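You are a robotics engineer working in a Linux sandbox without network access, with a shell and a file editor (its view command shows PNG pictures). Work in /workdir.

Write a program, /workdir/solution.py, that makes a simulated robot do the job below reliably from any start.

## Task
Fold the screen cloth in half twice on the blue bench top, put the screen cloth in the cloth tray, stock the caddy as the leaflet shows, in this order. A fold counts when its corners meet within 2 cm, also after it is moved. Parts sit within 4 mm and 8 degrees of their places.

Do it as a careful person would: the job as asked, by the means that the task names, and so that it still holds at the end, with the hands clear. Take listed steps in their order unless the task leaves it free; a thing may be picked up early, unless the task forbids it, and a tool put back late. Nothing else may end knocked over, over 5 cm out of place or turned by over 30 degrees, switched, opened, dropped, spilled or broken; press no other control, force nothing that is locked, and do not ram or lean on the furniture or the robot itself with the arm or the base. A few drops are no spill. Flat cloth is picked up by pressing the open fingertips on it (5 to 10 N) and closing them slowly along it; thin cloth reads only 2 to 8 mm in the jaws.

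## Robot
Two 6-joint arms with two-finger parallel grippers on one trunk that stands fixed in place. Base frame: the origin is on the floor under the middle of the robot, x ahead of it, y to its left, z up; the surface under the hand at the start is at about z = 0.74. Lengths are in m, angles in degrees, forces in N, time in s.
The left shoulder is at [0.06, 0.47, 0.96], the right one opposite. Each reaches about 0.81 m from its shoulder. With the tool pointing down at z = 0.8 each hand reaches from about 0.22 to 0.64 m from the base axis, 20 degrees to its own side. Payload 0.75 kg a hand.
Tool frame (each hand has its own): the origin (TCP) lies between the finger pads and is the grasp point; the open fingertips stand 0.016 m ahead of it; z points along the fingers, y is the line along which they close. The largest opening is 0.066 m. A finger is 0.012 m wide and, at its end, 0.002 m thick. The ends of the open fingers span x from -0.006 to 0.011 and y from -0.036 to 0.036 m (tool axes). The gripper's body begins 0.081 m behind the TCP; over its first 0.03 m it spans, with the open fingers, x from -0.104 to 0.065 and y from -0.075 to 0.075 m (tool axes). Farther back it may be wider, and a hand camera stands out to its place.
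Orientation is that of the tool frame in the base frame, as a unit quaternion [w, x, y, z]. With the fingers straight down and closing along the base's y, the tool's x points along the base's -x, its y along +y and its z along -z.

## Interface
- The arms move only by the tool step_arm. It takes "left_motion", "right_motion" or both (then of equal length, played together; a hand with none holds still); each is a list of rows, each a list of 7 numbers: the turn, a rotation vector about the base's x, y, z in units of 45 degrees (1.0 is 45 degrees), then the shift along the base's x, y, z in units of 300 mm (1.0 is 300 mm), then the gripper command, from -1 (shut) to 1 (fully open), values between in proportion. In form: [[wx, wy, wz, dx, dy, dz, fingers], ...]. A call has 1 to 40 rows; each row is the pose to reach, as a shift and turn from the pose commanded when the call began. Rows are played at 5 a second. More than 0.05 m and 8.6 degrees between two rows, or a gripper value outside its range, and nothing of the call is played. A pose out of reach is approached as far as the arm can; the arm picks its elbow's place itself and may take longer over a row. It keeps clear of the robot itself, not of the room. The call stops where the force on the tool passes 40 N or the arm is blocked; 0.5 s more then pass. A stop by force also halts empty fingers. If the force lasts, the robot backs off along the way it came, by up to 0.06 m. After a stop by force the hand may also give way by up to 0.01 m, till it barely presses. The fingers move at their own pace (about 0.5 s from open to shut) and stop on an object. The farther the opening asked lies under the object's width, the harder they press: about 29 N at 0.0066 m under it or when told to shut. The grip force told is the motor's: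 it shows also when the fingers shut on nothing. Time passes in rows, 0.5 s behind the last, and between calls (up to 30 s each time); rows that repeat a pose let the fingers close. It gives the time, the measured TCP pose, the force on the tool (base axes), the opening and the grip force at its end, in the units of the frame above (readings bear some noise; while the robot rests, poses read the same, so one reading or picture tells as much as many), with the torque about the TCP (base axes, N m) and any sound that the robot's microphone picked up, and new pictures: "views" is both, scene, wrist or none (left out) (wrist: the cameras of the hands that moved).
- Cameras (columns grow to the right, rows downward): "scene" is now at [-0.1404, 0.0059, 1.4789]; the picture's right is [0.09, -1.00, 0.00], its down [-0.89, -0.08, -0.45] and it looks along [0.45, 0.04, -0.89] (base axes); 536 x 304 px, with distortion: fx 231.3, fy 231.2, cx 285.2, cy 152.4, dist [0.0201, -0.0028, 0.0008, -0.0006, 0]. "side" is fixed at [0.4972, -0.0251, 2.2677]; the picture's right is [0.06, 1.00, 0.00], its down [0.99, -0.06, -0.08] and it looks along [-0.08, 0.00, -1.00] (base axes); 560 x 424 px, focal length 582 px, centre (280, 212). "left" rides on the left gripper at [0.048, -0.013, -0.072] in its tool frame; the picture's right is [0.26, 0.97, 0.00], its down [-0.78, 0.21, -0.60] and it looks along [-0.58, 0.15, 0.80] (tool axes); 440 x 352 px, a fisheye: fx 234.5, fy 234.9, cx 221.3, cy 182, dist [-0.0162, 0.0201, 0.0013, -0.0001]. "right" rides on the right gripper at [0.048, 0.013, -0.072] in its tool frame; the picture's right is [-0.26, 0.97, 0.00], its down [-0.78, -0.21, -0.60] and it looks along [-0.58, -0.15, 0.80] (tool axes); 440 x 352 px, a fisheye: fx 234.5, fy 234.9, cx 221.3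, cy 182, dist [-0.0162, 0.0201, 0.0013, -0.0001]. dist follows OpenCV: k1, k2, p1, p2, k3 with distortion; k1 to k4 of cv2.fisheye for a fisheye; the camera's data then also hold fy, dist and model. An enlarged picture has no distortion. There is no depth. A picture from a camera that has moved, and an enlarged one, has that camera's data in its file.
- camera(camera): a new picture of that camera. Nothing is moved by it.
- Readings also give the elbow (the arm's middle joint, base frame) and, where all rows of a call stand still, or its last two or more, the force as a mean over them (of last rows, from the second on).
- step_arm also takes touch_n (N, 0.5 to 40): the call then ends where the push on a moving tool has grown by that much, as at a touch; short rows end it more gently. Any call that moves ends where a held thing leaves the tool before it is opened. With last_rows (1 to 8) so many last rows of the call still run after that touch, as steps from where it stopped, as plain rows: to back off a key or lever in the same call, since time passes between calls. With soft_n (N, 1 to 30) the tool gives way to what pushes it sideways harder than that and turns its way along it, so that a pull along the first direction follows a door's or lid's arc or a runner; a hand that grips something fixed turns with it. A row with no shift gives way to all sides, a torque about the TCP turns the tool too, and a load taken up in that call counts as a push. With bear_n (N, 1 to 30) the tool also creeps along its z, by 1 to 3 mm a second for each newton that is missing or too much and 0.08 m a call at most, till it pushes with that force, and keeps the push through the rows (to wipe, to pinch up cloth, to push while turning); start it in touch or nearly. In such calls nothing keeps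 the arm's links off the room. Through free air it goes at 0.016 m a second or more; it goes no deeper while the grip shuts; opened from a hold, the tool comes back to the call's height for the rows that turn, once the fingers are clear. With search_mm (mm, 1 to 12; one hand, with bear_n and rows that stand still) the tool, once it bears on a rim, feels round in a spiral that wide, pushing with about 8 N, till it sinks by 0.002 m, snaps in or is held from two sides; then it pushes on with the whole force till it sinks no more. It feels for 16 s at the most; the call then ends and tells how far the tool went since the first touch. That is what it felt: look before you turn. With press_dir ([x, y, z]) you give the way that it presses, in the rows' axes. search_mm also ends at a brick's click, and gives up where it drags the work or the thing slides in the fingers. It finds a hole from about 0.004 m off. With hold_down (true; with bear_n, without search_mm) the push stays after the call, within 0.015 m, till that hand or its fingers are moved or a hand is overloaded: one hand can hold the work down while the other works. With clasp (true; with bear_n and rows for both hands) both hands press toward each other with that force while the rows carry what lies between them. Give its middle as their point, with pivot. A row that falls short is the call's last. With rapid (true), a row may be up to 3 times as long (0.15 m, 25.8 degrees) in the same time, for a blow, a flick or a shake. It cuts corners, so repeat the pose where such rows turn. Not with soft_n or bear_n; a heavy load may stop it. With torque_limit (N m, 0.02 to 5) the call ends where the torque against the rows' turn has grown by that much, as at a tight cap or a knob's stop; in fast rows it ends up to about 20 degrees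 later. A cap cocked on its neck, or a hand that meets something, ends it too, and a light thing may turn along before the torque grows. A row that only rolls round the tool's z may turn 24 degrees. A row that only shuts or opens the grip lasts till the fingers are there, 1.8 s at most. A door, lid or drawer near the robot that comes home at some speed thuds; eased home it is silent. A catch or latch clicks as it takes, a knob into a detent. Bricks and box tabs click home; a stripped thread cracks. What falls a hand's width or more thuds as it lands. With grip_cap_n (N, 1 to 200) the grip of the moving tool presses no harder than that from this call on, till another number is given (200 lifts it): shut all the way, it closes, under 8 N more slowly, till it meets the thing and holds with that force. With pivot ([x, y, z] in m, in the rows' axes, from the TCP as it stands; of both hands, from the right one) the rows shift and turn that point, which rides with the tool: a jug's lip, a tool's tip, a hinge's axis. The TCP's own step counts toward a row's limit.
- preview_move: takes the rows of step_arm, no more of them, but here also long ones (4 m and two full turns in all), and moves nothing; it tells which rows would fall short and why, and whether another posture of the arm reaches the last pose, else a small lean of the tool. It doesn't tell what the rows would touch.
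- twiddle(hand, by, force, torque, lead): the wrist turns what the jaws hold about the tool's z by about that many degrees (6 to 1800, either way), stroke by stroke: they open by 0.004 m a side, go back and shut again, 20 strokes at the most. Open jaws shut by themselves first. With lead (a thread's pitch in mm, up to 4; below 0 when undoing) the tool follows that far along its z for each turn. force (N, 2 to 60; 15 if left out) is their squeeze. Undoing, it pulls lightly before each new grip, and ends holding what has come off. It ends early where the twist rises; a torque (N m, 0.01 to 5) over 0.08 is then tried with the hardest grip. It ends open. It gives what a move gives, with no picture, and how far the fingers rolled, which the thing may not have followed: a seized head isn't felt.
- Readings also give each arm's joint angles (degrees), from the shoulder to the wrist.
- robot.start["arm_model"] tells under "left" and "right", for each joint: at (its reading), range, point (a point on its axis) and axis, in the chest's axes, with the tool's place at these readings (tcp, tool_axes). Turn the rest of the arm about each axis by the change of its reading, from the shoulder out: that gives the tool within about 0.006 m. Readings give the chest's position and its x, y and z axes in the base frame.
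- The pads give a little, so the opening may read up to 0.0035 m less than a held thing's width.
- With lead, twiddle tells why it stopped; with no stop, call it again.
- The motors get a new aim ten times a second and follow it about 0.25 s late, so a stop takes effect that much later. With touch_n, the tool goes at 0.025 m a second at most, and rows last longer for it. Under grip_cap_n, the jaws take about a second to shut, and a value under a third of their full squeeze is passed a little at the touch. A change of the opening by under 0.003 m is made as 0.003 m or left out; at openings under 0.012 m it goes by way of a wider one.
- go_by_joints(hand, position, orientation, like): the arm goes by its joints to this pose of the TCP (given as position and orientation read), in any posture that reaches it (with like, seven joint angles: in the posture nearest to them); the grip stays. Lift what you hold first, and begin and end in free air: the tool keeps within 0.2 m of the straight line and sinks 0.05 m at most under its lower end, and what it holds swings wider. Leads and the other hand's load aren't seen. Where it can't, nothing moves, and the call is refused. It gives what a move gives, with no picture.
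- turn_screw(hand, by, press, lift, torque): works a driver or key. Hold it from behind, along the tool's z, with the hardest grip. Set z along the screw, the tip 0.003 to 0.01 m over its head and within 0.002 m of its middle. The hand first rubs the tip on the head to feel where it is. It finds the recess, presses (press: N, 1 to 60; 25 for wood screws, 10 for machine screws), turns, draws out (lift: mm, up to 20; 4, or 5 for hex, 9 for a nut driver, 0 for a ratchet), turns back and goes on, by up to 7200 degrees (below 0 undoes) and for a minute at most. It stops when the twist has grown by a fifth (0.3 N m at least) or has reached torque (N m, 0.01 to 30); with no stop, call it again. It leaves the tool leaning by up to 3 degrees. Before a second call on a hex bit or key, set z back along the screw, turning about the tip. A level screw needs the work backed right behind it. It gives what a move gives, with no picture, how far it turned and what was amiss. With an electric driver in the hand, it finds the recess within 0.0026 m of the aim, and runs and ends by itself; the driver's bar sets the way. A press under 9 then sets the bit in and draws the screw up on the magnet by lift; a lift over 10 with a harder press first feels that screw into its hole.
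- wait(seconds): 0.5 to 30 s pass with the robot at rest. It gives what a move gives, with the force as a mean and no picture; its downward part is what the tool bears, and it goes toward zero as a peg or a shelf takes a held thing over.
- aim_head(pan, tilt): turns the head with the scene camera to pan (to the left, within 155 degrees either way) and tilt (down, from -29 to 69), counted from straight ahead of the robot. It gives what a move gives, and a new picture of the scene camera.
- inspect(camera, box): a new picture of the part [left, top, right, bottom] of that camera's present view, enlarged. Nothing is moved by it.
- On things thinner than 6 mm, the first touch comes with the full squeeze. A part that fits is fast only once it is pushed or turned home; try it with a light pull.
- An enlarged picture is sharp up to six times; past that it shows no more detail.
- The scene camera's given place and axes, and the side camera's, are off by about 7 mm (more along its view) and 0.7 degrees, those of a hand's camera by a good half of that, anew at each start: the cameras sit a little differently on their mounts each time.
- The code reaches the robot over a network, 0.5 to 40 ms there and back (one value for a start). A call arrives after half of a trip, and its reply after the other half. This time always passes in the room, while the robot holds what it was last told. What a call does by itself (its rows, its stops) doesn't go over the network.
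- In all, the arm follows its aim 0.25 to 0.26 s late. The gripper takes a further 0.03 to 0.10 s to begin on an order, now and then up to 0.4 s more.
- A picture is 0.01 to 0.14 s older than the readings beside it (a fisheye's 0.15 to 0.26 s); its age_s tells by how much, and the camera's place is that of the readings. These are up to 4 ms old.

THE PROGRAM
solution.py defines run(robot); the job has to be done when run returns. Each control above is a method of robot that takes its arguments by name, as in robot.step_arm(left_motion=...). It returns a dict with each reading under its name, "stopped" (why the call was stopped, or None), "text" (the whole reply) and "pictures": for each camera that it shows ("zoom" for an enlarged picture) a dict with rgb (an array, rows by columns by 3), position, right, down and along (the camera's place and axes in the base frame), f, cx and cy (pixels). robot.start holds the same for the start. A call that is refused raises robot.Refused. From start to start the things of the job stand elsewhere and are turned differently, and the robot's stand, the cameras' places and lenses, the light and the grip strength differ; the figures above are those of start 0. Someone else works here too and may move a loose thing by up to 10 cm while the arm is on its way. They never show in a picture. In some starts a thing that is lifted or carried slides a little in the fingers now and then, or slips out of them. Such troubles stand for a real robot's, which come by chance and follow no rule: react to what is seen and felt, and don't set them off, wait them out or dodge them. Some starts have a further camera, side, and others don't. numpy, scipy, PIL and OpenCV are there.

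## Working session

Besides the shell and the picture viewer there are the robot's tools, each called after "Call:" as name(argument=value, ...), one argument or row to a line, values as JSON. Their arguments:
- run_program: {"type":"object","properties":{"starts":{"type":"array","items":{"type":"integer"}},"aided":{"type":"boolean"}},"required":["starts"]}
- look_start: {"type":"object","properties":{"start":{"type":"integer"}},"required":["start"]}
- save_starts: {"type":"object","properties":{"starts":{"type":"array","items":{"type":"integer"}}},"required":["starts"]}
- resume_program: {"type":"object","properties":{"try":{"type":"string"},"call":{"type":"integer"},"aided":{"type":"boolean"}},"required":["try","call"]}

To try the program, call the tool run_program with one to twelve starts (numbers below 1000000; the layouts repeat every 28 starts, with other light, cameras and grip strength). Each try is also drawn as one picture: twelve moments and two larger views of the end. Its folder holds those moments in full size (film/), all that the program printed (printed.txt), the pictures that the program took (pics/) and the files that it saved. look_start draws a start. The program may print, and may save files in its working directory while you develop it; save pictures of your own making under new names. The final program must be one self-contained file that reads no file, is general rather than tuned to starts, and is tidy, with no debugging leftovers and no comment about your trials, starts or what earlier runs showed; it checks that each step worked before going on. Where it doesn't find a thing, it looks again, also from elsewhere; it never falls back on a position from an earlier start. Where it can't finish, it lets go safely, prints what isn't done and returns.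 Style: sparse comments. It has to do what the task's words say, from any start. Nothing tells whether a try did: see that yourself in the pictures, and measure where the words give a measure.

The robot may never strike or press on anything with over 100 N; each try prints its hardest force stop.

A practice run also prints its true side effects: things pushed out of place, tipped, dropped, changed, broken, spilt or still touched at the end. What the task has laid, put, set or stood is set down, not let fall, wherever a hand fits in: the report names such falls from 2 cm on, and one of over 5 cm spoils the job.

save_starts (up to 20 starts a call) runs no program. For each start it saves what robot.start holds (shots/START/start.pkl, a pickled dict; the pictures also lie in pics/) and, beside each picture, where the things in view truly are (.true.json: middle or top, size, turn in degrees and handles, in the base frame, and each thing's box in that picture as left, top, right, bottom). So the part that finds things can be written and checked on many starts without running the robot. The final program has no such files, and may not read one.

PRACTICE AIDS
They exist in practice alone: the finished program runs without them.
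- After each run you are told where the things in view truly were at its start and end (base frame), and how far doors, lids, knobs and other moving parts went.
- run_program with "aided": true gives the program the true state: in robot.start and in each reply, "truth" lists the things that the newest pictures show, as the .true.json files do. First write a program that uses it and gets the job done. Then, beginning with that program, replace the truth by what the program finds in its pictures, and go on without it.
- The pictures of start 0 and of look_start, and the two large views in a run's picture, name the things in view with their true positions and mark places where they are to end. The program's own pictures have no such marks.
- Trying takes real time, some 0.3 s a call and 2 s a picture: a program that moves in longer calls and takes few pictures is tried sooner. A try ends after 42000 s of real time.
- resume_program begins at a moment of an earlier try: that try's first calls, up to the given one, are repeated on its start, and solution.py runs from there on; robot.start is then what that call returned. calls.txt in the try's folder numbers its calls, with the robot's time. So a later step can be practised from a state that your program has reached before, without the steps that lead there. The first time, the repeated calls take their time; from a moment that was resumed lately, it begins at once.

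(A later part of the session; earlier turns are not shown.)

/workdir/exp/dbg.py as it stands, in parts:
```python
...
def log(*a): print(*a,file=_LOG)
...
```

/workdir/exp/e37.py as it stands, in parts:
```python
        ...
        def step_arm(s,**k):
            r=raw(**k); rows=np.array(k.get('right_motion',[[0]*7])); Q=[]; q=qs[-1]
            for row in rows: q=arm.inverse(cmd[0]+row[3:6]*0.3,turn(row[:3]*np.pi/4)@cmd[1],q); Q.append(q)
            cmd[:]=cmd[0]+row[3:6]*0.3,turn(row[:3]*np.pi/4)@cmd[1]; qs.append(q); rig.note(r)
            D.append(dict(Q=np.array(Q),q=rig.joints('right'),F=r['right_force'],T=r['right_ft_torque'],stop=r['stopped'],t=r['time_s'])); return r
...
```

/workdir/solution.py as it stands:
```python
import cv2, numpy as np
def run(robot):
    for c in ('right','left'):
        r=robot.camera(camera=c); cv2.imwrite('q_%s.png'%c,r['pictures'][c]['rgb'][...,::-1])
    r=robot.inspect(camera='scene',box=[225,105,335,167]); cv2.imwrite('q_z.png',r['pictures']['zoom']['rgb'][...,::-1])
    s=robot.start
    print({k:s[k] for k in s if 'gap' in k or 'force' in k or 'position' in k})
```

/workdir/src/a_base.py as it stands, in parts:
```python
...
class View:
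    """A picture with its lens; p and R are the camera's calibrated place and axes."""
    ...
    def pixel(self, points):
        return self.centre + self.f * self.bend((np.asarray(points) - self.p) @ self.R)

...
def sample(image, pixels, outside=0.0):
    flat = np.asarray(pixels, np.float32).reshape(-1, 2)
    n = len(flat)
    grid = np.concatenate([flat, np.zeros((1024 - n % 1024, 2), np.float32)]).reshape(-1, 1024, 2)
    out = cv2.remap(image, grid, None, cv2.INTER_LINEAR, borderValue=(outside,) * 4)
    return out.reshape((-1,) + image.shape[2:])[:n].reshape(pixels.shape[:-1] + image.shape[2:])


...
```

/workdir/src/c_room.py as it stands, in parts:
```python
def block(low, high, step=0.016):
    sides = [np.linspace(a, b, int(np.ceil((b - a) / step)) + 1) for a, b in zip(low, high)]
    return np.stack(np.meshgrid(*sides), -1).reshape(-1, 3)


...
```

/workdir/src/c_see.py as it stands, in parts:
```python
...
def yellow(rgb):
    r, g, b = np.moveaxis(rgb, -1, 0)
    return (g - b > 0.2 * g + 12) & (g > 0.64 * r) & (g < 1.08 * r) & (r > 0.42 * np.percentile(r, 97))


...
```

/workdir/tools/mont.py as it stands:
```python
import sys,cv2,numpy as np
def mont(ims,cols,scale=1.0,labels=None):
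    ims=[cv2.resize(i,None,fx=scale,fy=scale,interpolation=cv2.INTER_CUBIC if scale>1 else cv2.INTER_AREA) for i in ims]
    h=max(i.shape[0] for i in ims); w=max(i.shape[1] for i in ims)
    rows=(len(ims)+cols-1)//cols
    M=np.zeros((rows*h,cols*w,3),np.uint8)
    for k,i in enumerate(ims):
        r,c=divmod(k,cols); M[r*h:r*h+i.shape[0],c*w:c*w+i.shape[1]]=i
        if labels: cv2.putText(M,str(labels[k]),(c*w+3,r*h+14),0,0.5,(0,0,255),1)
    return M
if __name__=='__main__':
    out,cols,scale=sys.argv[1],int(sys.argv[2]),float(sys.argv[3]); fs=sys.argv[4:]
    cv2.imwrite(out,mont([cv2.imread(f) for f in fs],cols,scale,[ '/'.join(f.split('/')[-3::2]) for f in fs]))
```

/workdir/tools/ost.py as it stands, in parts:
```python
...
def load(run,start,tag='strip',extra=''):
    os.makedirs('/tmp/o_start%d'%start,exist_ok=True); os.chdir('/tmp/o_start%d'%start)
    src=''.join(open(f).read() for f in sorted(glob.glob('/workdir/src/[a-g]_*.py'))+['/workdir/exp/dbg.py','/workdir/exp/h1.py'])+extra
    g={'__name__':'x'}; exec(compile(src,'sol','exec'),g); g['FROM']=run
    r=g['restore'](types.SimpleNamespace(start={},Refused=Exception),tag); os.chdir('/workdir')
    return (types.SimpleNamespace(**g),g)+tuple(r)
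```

Call:
resume_program(
  try="209_start455",
  call=76,
  aided=true,
)

```text
start 455: the program ran to its end; ended at 134 s after 3 calls; force stops 0; side effects: cs cloth is still touched; picture: runs/211_start455/film.png
truly, at the start (base frame, m): screen cloth middle [0.418, 0.014, 0.741], its own corners [[0.25, 0.142, 0.741], [0.289, -0.153, 0.741], [0.584, -0.109, 0.742], [0.545, 0.177, 0.741]], 100% lying open; blue bench top top [0.535, -0.025, 0.74], turned -90.0 degrees; cloth tray inside top [0.385, 0.31, 0.744], turned -90.0 degrees; cleaning caddy middle [0.491, -0.402, 0.754], turned -100.0 degrees; solvent bottle middle [0.251, -0.336, 0.793], turned -157.0 degrees; screen spray middle [0.341, -0.402, 0.794], turned 72.0 degrees; finger cot tube middle [0.331, -0.223, 0.775], turned -139.0 degrees; air blower middle [0.351, -0.326, 0.794], turned -103.0 degrees; swab tube middle [0.206, -0.4, 0.783], turned 161.0 degrees; lens brush middle [0.498, -0.223, 0.78], turned -71.0 degrees; inspection torch middle [0.243, -0.488, 0.782], turned -122.0 degrees; sticker tub middle [0.27, -0.187, 0.769], turned 3.0 degrees; cloth tray middle [0.385, 0.31, 0.752], turned -90.0 degrees
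truly, at the end (base frame, m): screen cloth middle [0.465, 0.055, 0.748], its own corners [[0.539, 0.125, 0.743], [0.504, 0.116, 0.784], [0.504, 0.115, 0.754], [0.539, 0.119, 0.742]], 25% lying open; blue bench top top [0.535, -0.025, 0.74], turned -90.0 degrees; cloth tray inside top [0.385, 0.31, 0.744], turned -90.0 degrees; cleaning caddy middle [0.491, -0.402, 0.754], turned -100.0 degrees; solvent bottle middle [0.251, -0.336, 0.793], turned -157.0 degrees; screen spray middle [0.341, -0.402, 0.794], turned 72.0 degrees; finger cot tube middle [0.331, -0.223, 0.775], turned -139.0 degrees; air blower middle [0.351, -0.326, 0.794], turned -103.0 degrees; swab tube middle [0.206, -0.4, 0.783], turned 161.0 degrees; lens brush middle [0.498, -0.223, 0.78], turned -71.0 degrees; inspection torch middle [0.243, -0.488, 0.782], turned -122.0 degrees; sticker tub middle [0.27, -0.187, 0.769], turned 3.0 degrees; cloth tray middle [0.385, 0.31, 0.752], turned -90.0 degrees; pack of surface wipes middle [0.805, 0.175, 0.766], turned -93.0 degrees; leaflet middle [0.755, -0.314, 0.873], turned -88.0 degrees; box of nitrile gloves middle [0.795, 0.445, 0.773], turned -88.0 degrees
{'left_position': [0.5075, 0.1091, 0.7789], 'left_force': [-13.1, 1.8, 4.7], 'left_finger_gap': 0.0027, 'left_grip_force': 30.4, 'right_position': [0.4777, -0.0064, 0.7807], 'right_force': [19.1, 23.8, -6.3], 'right_finger_gap': 0.0493, 'right_grip_force': 0.0, 'chest position': [-0.0001, 0.0002, 0.96]}
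```

```bash
cd /workdir && python3 tools/mont.py a 3 1.3 runs/211_start455/q_right.png runs/211_start455/q_left.png runs/211_start455/q_z.png runs/210_start455/q_right.png runs/210_start455/q_left.png runs/210_start455/q_z.png; ls -t v | head -2
```

```text
a.png
lost.png
Traceback (most recent call last):
  File "/workdir/tools/mont.py", line 13, in <module>
    cv2.imwrite(out,mont([cv2.imread(f) for f in fs],cols,scale,[ '/'.join(f.split('/')[-3::2]) for f in fs]))
    ~~~~~~~~~~~^^^^^^^^^^^^^^^^^^^^^^^^^^^^^^^^^^^^^^^^^^^^^^^^^^^^^^^^^^^^^^^^^^^^^^^^^^^^^^^^^^^^^^^^^^^^^^^
cv2.error: OpenCV(4.12.0) /io/opencv/modules/imgcodecs/src/loadsave.cpp:1051: error: (-2:Unspecified error) could not find a writer for the specified extension in function 'imwrite_'
```

```bash
cd /workdir && python3 tools/mont.py v/a.png 3 1.3 runs/211_start455/q_right.png runs/211_start455/q_left.png runs/211_start455/q_z.png runs/210_start455/q_right.png runs/210_start455/q_left.png runs/210_start455/q_z.png; cat exp/e67.py; git log --oneline 2>/dev/null | head -3; ls
```

```text
FROM='184' if START<388 else '185' if START<401 else '190' if START<413 else '198'
import re
def logged(prefix,k=-1):
    l=[l for l in open('/workdir/runs/%s_start%d/log.txt'%(FROM,START)) if l.startswith(prefix)][k]
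    return [np.array(x.split(),float)/1000 for x in re.findall(r'\[([^\]]*)\]',l)]
def emulate(rig,stations):
    for h in stations[0]:
        P=np.array([rig.arms[h].unwound(s[h]) for s in stations]); P=np.vstack([np.linspace(a,b,12) for a,b in zip(P[:-1],P[1:])])
        arm=rig.arms[h]; last=rig.rows(h,P)[0][-1]; arm.aim=(arm.aim[0]+last[3:6],turn(last[:3])@arm.aim[1]); arm.order=0.0
def run(robot):
    rig,bench,frame,near=restore(robot,'strip'); held=frame.local(tip_of(rig.pose('right'))); t=near[1]-INSET
    rig.reading.update({k:v for k,v in robot.start.items() if k!='pictures'})
    far=logged('C far')[-1]; aside=far[1]-near[1]-(0.001 if FROM=='198' else 0.003)
    end=far[0]-(0.058 if rig.gap("left") < 0.0034 and FROM=='198' else 0.052)+0.4*aside
    def both(s, z, ahead, aside=aside):
        return {"left": open_corner(rig, frame, s + ahead, t + aside, z), "right": closed_corner(rig, frame, s, held[1] + 0.004 + aside, z)}
    S=[both(end - s, z, 0.012) for s, z in ((0.045, 0.062), (0.015, 0.034), (0, 0.015))]
    emulate(rig,S+[dict(S[-1],left=both(end, 0.012, 0.015)["left"])])
    def tell(tag):
        note('cloth',frame,tag,*[np.r_[frame.local(tip_of(rig.pose(h)))-far,tip_of(rig.pose(h))[2]-BENCH] for h in HANDS])
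        z=rig.zoom(around(frame.xy(far[0]-0.04),0.08)); a=rig.wrist('right'); b=rig.wrist('left')
        cv2.imwrite('t_%s.png'%tag,np.vstack([cv2.resize(z.rgb,(440,250)),a.rgb[:260],b.rgb[:260]])[...,::-1].astype(np.uint8))
    tell('0')
    V=A['V']
    if A.get('loosen',1):
        for gap, force in ((0.006, 200), (0.0, 3)): rig.grip({"right": gap}, rest=2, grip_cap_n=force)
    if V=='D':
        rig.grip({'right':0.024},rows=2,rest=1,grip_cap_n=200); tell('1')
        for s, z, more, pace in ((0.008, 0.012, 0.022, 0.004), (0.03, 0.012, 0.02, 0.006)):
            rig.move({'left':both(end + s, z, more)['left']}, {"left": 0.03}, pace=pace, grip_cap_n=200)
        tell('2')
        rig.move({'left':both(end+0.034,0.055,0.02)['left'],'right':both(end+0.004,0.055,0)['right']},pace=0.015); tell('3')
    if V=='J':
        for k,(s, z, more, pace) in enumerate(((0.008, 0.012, 0.022, 0.004), (0.03, 0.012, 0.02, 0.006), (0.034, 0.055, 0.02, 0.015))):
            together(rig, [both(end + s, z, more, aside)], {"left": 0.03, "right": 0.024}, pace=pace, grip_cap_n=200); tell(str(k+1))
    if V=='E':
        g=A.get('g',0.05); tr=held[1]+0.004+aside
        rig.push({'right':[[0,0,0,*(at(-frame.v*max(0,k*g/2*0.9-0.009),max(0,k*g/2*0.44-0.004))),k*g] for k in (0.25,0.5,0.75,1,1)]},grip_cap_n=200); tell('1')
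        rig.move({'right':closed_corner(rig,frame,end+0.008,tr-0.014,0.06)},pace=0.012); tell('2')
        rig.move({'left':both(end + 0.008, 0.012, 0.022)['left']}, {"left": 0.03}, pace=0.004, grip_cap_n=200)
        rig.move({'left':both(end + 0.03, 0.012, 0.02)['left']}, pace=0.006)
        rig.move({'left':both(end+0.034,0.055,0.02)['left']},pace=0.015); tell('3')
    go(rig, {"right": [closed_corner(rig, frame, end - 0.02, held[1] - 0.03, 0.13), PARK["right"]]})
    flatten(rig, frame, 0.0, far - [0.007, 0.004], 0.018)
    rim, top = see_corners(rig, frame, 0.0, far); flatten(rig, frame, 0.0, top)
exp
old
pics
runs
shots
sol_209.py
solution.py
src
start0
tools
v
```

View /workdir/v/a.png

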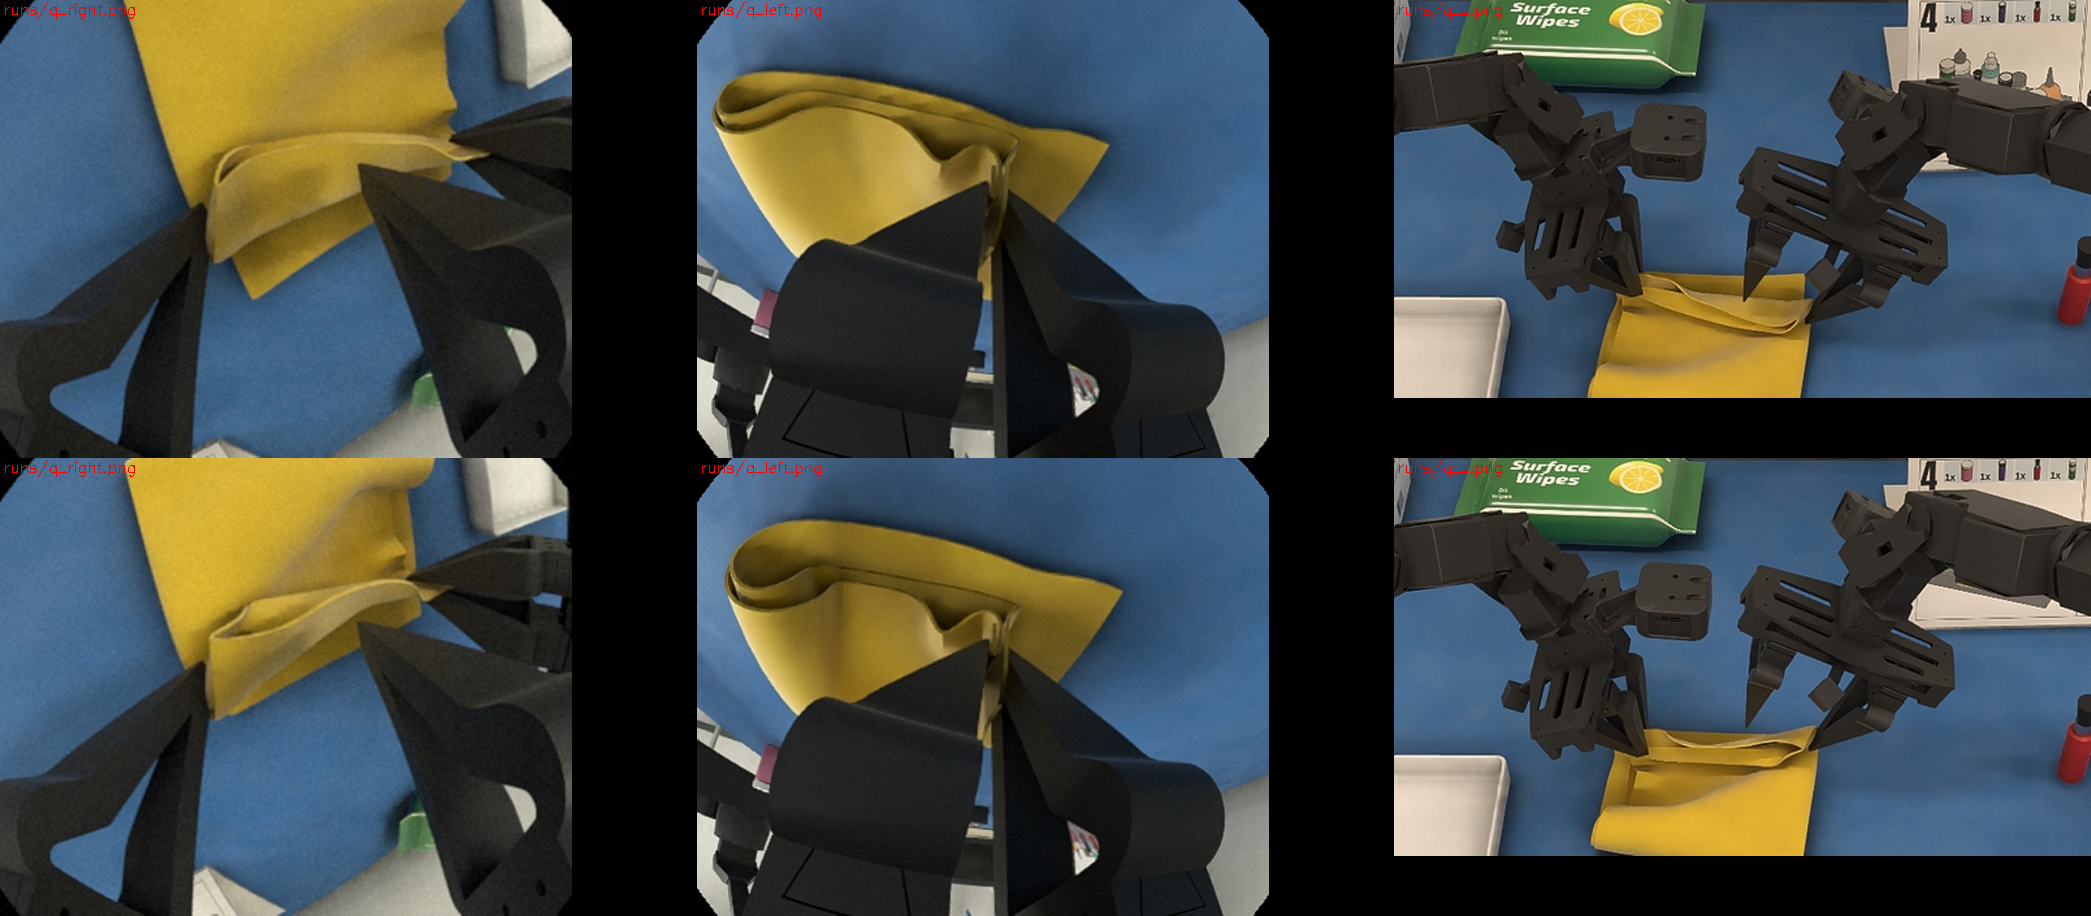

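```bash
cd /workdir && fs=""; for d in runs/208_start*; do n=$(grep "N wide" $d/log.txt | sed 's/.*#\([0-9]*\).*/\1/'); fs="$fs $d/s_$(printf %03d $((n+2)))r.png"; done; echo $fs; python3 tools/mont.py v/a.png 3 1.1 $fs runs/210_start455/q_right.png
```

```text
runs/208_start438/s_105r.png runs/208_start439/s_086r.png runs/208_start440/s_085r.png runs/208_start441/s_105r.png runs/208_start442/s_116r.png runs/208_start443/s_100r.png runs/208_start444/s_085r.png runs/208_start446/s_087r.png
```

View /workdir/v/a.png

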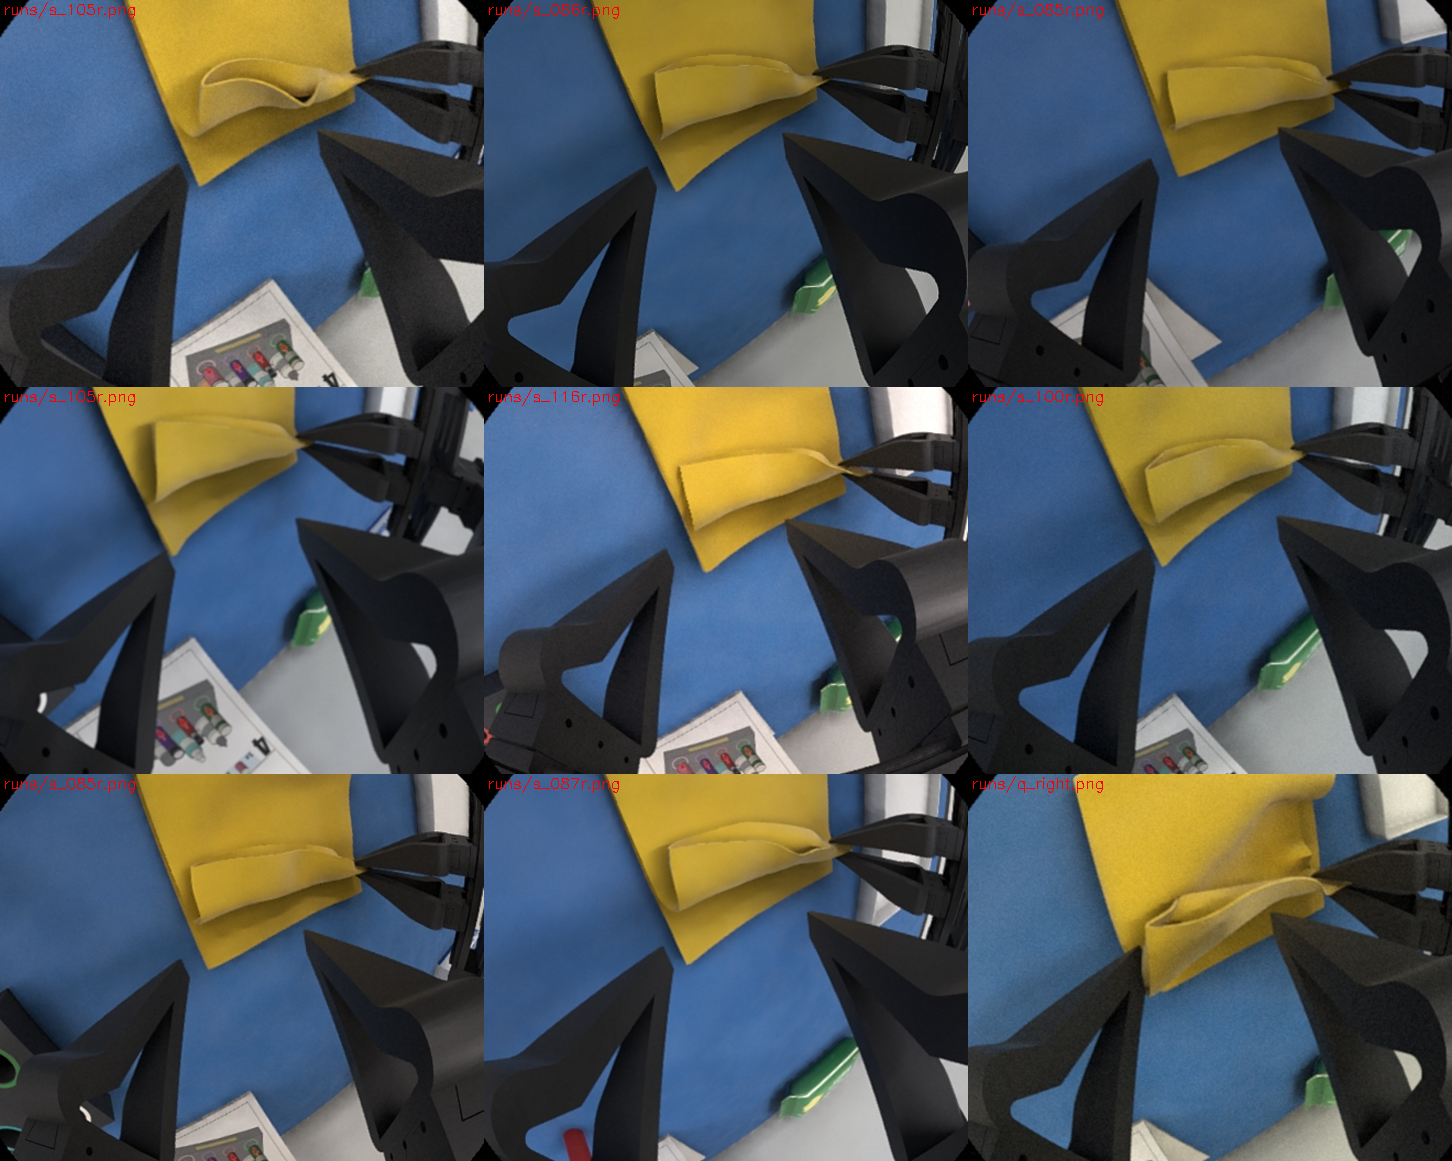

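```bash
cd /workdir && cat > exp/p2.py <<'E'
import cv2, numpy as np
def row(dx=0,dy=0,dz=0,g=50,w=(0,0,0)): return [*(np.array(w)/45),dx/300,dy/300,dz/300,float(np.clip(2*g/66-1,-1,1))]
def run(robot):
    ims=[]
    def look(tag):
        r=robot.inspect(camera='right',box=[110,100,300,252]); im=cv2.resize(r['pictures']['zoom']['rgb'][...,::-1],(380,304)); cv2.putText(im,tag,(5,20),0,0.7,(0,0,255),2); ims.append(im)
    def do(tag,rows,**k):
        r=robot.step_arm(right_motion=[[float(v) for v in x] for x in rows],**k); print(tag,r['right_position'],r['left_position'],r['right_finger_gap'],r['stopped']); look(tag)
    look('0')
    PLAN(do,robot,look)
    while len(ims)%4: ims.append(ims[0]*0)
    cv2.imwrite('q.png',np.vstack([np.hstack(ims[i:i+4]) for i in range(0,len(ims),4)]))
E
cat exp/p2.py - > solution.py <<'E'
def PLAN(do,robot,look):
    robot.wait(seconds=4); look('wait4')
    robot.wait(seconds=8); look('wait12')
    do('fwd',[row(dx=5),row(dx=10),row(dx=15),row(dx=15)])
    do('back',[row(dx=-10),row(dx=-20),row(dx=-30),row(dx=-30)])
    do('up',[row(dx=5,dz=5),row(dx=10,dz=10),row(dx=15,dz=20),row(dx=15,dz=20)])
    do('out',[row(dy=-5),row(dy=-10),row(dy=-10)])
    do('out2',[row(dy=-5),row(dy=-10),row(dy=-10)])
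E
```

```text
(no output)
```

Call:
resume_program(
  try="209_start455",
  call=77,
)

```text
start 455: the program ran to its end; ended at 155 s after 15 calls; force stops 1, the hardest at 40 N; side effects: cs cloth is still touched; picture: runs/212_start455/film.png
truly, at the start (base frame, m): screen cloth middle [0.418, 0.014, 0.741], its own corners [[0.25, 0.142, 0.741], [0.289, -0.153, 0.741], [0.584, -0.109, 0.742], [0.545, 0.177, 0.741]], 100% lying open; blue bench top top [0.535, -0.025, 0.74], turned -90.0 degrees; cloth tray inside top [0.385, 0.31, 0.744], turned -90.0 degrees; cleaning caddy middle [0.491, -0.402, 0.754], turned -100.0 degrees; solvent bottle middle [0.251, -0.336, 0.793], turned -157.0 degrees; screen spray middle [0.341, -0.402, 0.794], turned 72.0 degrees; finger cot tube middle [0.331, -0.223, 0.775], turned -139.0 degrees; air blower middle [0.351, -0.326, 0.794], turned -103.0 degrees; swab tube middle [0.206, -0.4, 0.783], turned 161.0 degrees; lens brush middle [0.498, -0.223, 0.78], turned -71.0 degrees; inspection torch middle [0.243, -0.488, 0.782], turned -122.0 degrees; sticker tub middle [0.27, -0.187, 0.769], turned 3.0 degrees; cloth tray middle [0.385, 0.31, 0.752], turned -90.0 degrees
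truly, at the end (base frame, m): screen cloth middle [0.47, 0.046, 0.759], its own corners [[0.539, 0.125, 0.743], [0.497, 0.1, 0.787], [0.495, 0.097, 0.758], [0.539, 0.119, 0.741]], 23% lying open; cloth tray inside top [0.385, 0.31, 0.744], turned -90.0 degrees; cleaning caddy middle [0.491, -0.402, 0.754], turned -100.0 degrees; solvent bottle middle [0.251, -0.336, 0.793], turned -157.0 degrees; screen spray middle [0.341, -0.402, 0.794], turned 72.0 degrees; finger cot tube middle [0.331, -0.223, 0.775], turned -139.0 degrees; air blower middle [0.351, -0.326, 0.794], turned -103.0 degrees; swab tube middle [0.206, -0.4, 0.783], turned 161.0 degrees; lens brush middle [0.498, -0.223, 0.78], turned -71.0 degrees; inspection torch middle [0.243, -0.488, 0.782], turned -122.0 degrees; sticker tub middle [0.27, -0.187, 0.769], turned 3.0 degrees; cloth tray middle [0.385, 0.31, 0.752], turned -90.0 degrees; pack of surface wipes middle [0.805, 0.175, 0.766], turned -93.0 degrees; leaflet middle [0.755, -0.314, 0.873], turned -88.0 degrees
fwd [0.4989, -0.0036, 0.8348] [0.5055, 0.1027, 0.7805] 0.0495 None
back [0.4746, -0.0109, 0.8153] [0.505, 0.1019, 0.7805] 0.0491 None
up [0.4817, -0.0037, 0.8432] [0.5038, 0.0995, 0.781] 0.0491 None
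out [0.4819, -0.0107, 0.8355] [0.5027, 0.098, 0.7813] 0.049 None
out2 [0.4781, -0.0131, 0.8329] [0.499, 0.092, 0.7825] 0.05 stopped in row 3 (right hand): the force on the tool passed its limit at 40 N (the readings are from after the stop); the commanded pose is now the measured one
```

View /workdir/runs/212_start455/q.png

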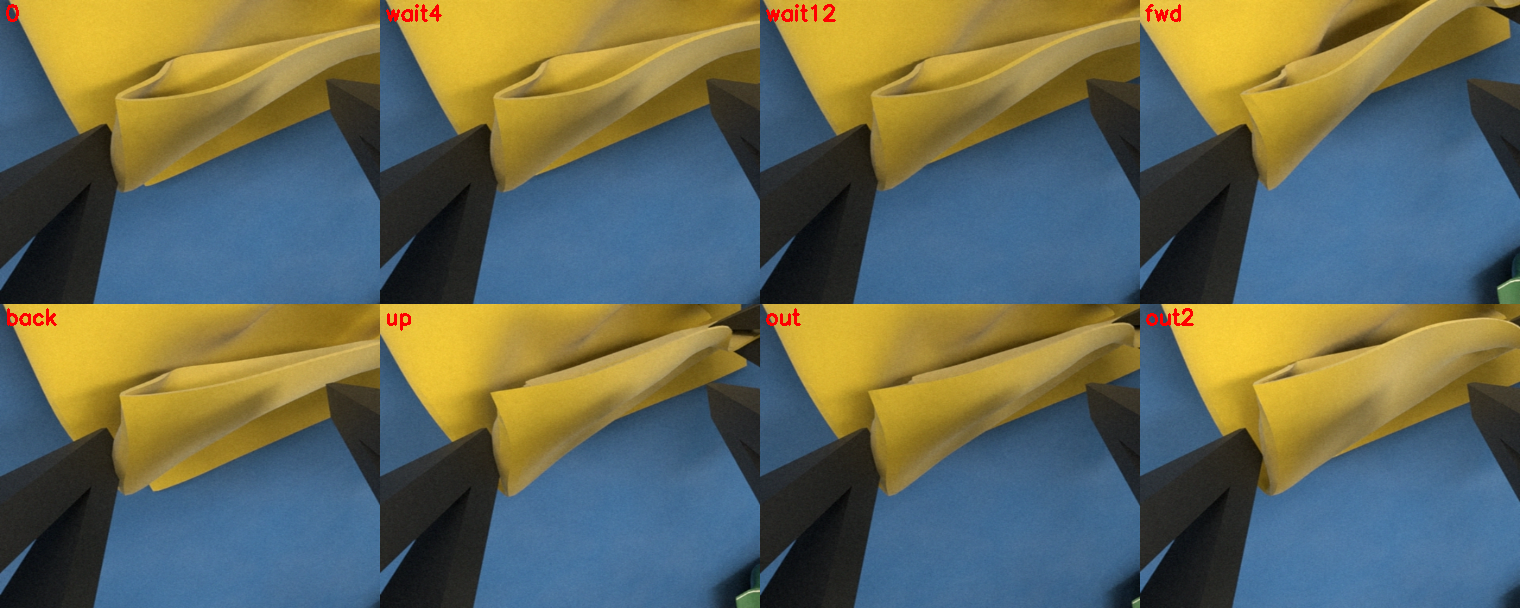

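```bash
cd /workdir && cat exp/p2.py - > solution.py <<'E'
def PLAN(do,robot,look):
    do('slack',[row(dy=5,dz=-10,dx=-4,g=40),row(dy=10,dz=-25,dx=-8,g=30),row(dy=14,dz=-40,dx=-8,g=24),row(dy=14,dz=-45,dx=-8,g=24)])
    for g,cap in((4,200),(0,3),(0,10),(0,200)):
        do('c%d/%d'%(g,cap),[row(g=g)]*3,grip_cap_n=cap)
        do('open',[row(g=30)]*3,grip_cap_n=200)
    do('wide',[row(dy=-7,g=40),row(dy=-14,dz=10,g=50),row(dy=-14,dz=30,g=50),row(dy=-14,dz=45,dx=8,g=50)])
E
```

```text
(no output)
```

Call:
resume_program(
  try="209_start455",
  call=77,
)

```text
start 455: the program ran to its end; ended at 153 s after 21 calls; force stops 0; side effects: cs cloth is still touched; picture: runs/213_start455/film.png
truly, at the start (base frame, m): screen cloth middle [0.418, 0.014, 0.741], its own corners [[0.25, 0.142, 0.741], [0.289, -0.153, 0.741], [0.584, -0.109, 0.742], [0.545, 0.177, 0.741]], 100% lying open; blue bench top top [0.535, -0.025, 0.74], turned -90.0 degrees; cloth tray inside top [0.385, 0.31, 0.744], turned -90.0 degrees; cleaning caddy middle [0.491, -0.402, 0.754], turned -100.0 degrees; solvent bottle middle [0.251, -0.336, 0.793], turned -157.0 degrees; screen spray middle [0.341, -0.402, 0.794], turned 72.0 degrees; finger cot tube middle [0.331, -0.223, 0.775], turned -139.0 degrees; air blower middle [0.351, -0.326, 0.794], turned -103.0 degrees; swab tube middle [0.206, -0.4, 0.783], turned 161.0 degrees; lens brush middle [0.498, -0.223, 0.78], turned -71.0 degrees; inspection torch middle [0.243, -0.488, 0.782], turned -122.0 degrees; sticker tub middle [0.27, -0.187, 0.769], turned 3.0 degrees; cloth tray middle [0.385, 0.31, 0.752], turned -90.0 degrees
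truly, at the end (base frame, m): screen cloth middle [0.469, 0.057, 0.747], its own corners [[0.54, 0.126, 0.743], [0.509, 0.125, 0.78], [0.509, 0.123, 0.751], [0.539, 0.119, 0.741]], 24% lying open; blue bench top top [0.535, -0.025, 0.74], turned -90.0 degrees; cloth tray inside top [0.385, 0.31, 0.744], turned -90.0 degrees; cleaning caddy middle [0.491, -0.402, 0.754], turned -100.0 degrees; solvent bottle middle [0.251, -0.336, 0.793], turned -157.0 degrees; screen spray middle [0.341, -0.402, 0.794], turned 72.0 degrees; finger cot tube middle [0.331, -0.223, 0.775], turned -139.0 degrees; air blower middle [0.351, -0.326, 0.794], turned -103.0 degrees; swab tube middle [0.206, -0.4, 0.783], turned 161.0 degrees; lens brush middle [0.498, -0.223, 0.78], turned -71.0 degrees; inspection torch middle [0.243, -0.488, 0.782], turned -122.0 degrees; sticker tub middle [0.27, -0.187, 0.769], turned 3.0 degrees; cloth tray middle [0.385, 0.31, 0.752], turned -90.0 degrees; pack of surface wipes middle [0.805, 0.175, 0.766], turned -93.0 degrees; leaflet middle [0.755, -0.314, 0.873], turned -88.0 degrees; box of nitrile gloves middle [0.795, 0.445, 0.773], turned -88.0 degrees
slack [0.4916, -0.0043, 0.7987] [0.5119, 0.1149, 0.778] 0.0236 None
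c4/200 [0.4911, -0.0045, 0.7962] [0.5125, 0.1162, 0.7772] 0.0036 None
open [0.4897, -0.003, 0.7962] [0.5122, 0.1158, 0.7771] 0.0303 None
c0/3 [0.4897, -0.0039, 0.7948] [0.5125, 0.1164, 0.7766] 0.0027 None
open [0.4905, -0.0042, 0.7943] [0.5125, 0.1165, 0.7764] 0.0298 None
c0/10 [0.49, -0.004, 0.7941] [0.5124, 0.1168, 0.776] 0.0 None
open [0.4897, -0.0038, 0.7942] [0.5124, 0.1169, 0.7759] 0.0299 None
c0/200 [0.4906, -0.0045, 0.7935] [0.5124, 0.117, 0.7757] 0.0 None
open [0.4902, -0.0043, 0.7935] [0.5125, 0.1171, 0.7755] 0.0299 None
wide [0.4927, -0.0202, 0.8118] [0.5125, 0.1172, 0.7752] 0.05 None
```

View /workdir/runs/213_start455/q.png

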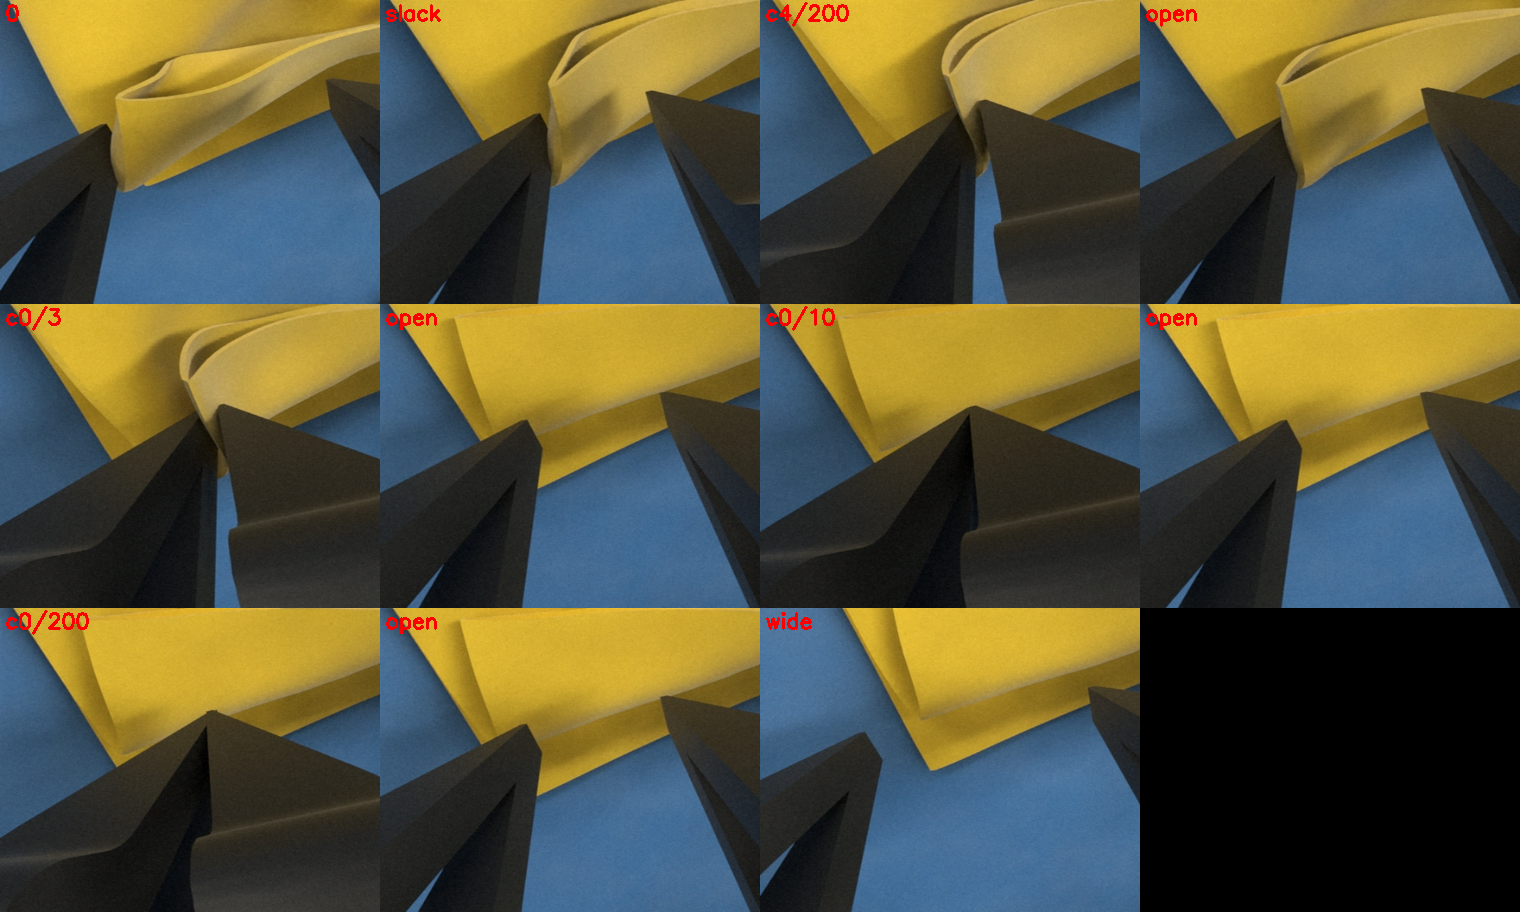

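```bash
cd /workdir
cat tools/ost.py; python3 - <<'E'
import glob,pickle,re
src=''.join(open(f).read() for f in sorted(glob.glob('/workdir/src/[a-g]_*.py')))
exec(src); note=lambda *a:None
import json
def vals(view,rgb=None):
    p,R=view.tool; out=[]
    for side in(-1,1):
        b=block([PAD_X,view.gap/2-0.005,0.002],[PAD_X,view.gap/2-0.002,0.01],0.001)*[1,side,1]
        out.append(round(float(sample(yellow(view.rgb if rgb is None else rgb).astype(np.float32),view.pixel(p+b@R.T)).mean()),2))
    return out
for d in sorted(glob.glob('/workdir/runs/208_start*')):
    n=int(re.search(r'N wide #(\d+)',open(d+'/log.txt').read()).group(1))+2
    k=pickle.load(open(d+'/k_%03dr.pkl'%n,'rb')); v=View.__new__(View); v.__dict__.update(k['view']); v.rgb=v.rgb.astype(np.float32)
    print(d[-3:],vals(v),vals(v,cv2.imread('/workdir/runs/210_start455/q_right.png')[...,::-1].astype(np.float32)))
E
```

```text
"""offline: load(run,start,tag) -> namespace g, rig, bench, more"""
import glob,os,types,sys
def load(run,start,tag='strip',extra=''):
    os.makedirs('/tmp/o_start%d'%start,exist_ok=True); os.chdir('/tmp/o_start%d'%start)
    src=''.join(open(f).read() for f in sorted(glob.glob('/workdir/src/[a-g]_*.py'))+['/workdir/exp/dbg.py','/workdir/exp/h1.py'])+extra
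    g={'__name__':'x'}; exec(compile(src,'sol','exec'),g); g['FROM']=run
    r=g['restore'](types.SimpleNamespace(start={},Refused=Exception),tag); os.chdir('/workdir')
    return (types.SimpleNamespace(**g),g)+tuple(r)
438 [0.0, 0.0] [1.0, 0.0]
439 [0.0, 0.0] [0.04, 0.88]
440 [0.0, 0.0] [1.0, 0.0]
441 [0.0, 0.0] [0.18, 0.81]
442 [0.0, 0.0] [1.0, 0.85]
443 [0.02, 0.0] [1.0, 0.39]
444 [0.0, 0.0] [0.99, 0.0]
446 [0.0, 0.0] [1.0, 0.0]
```

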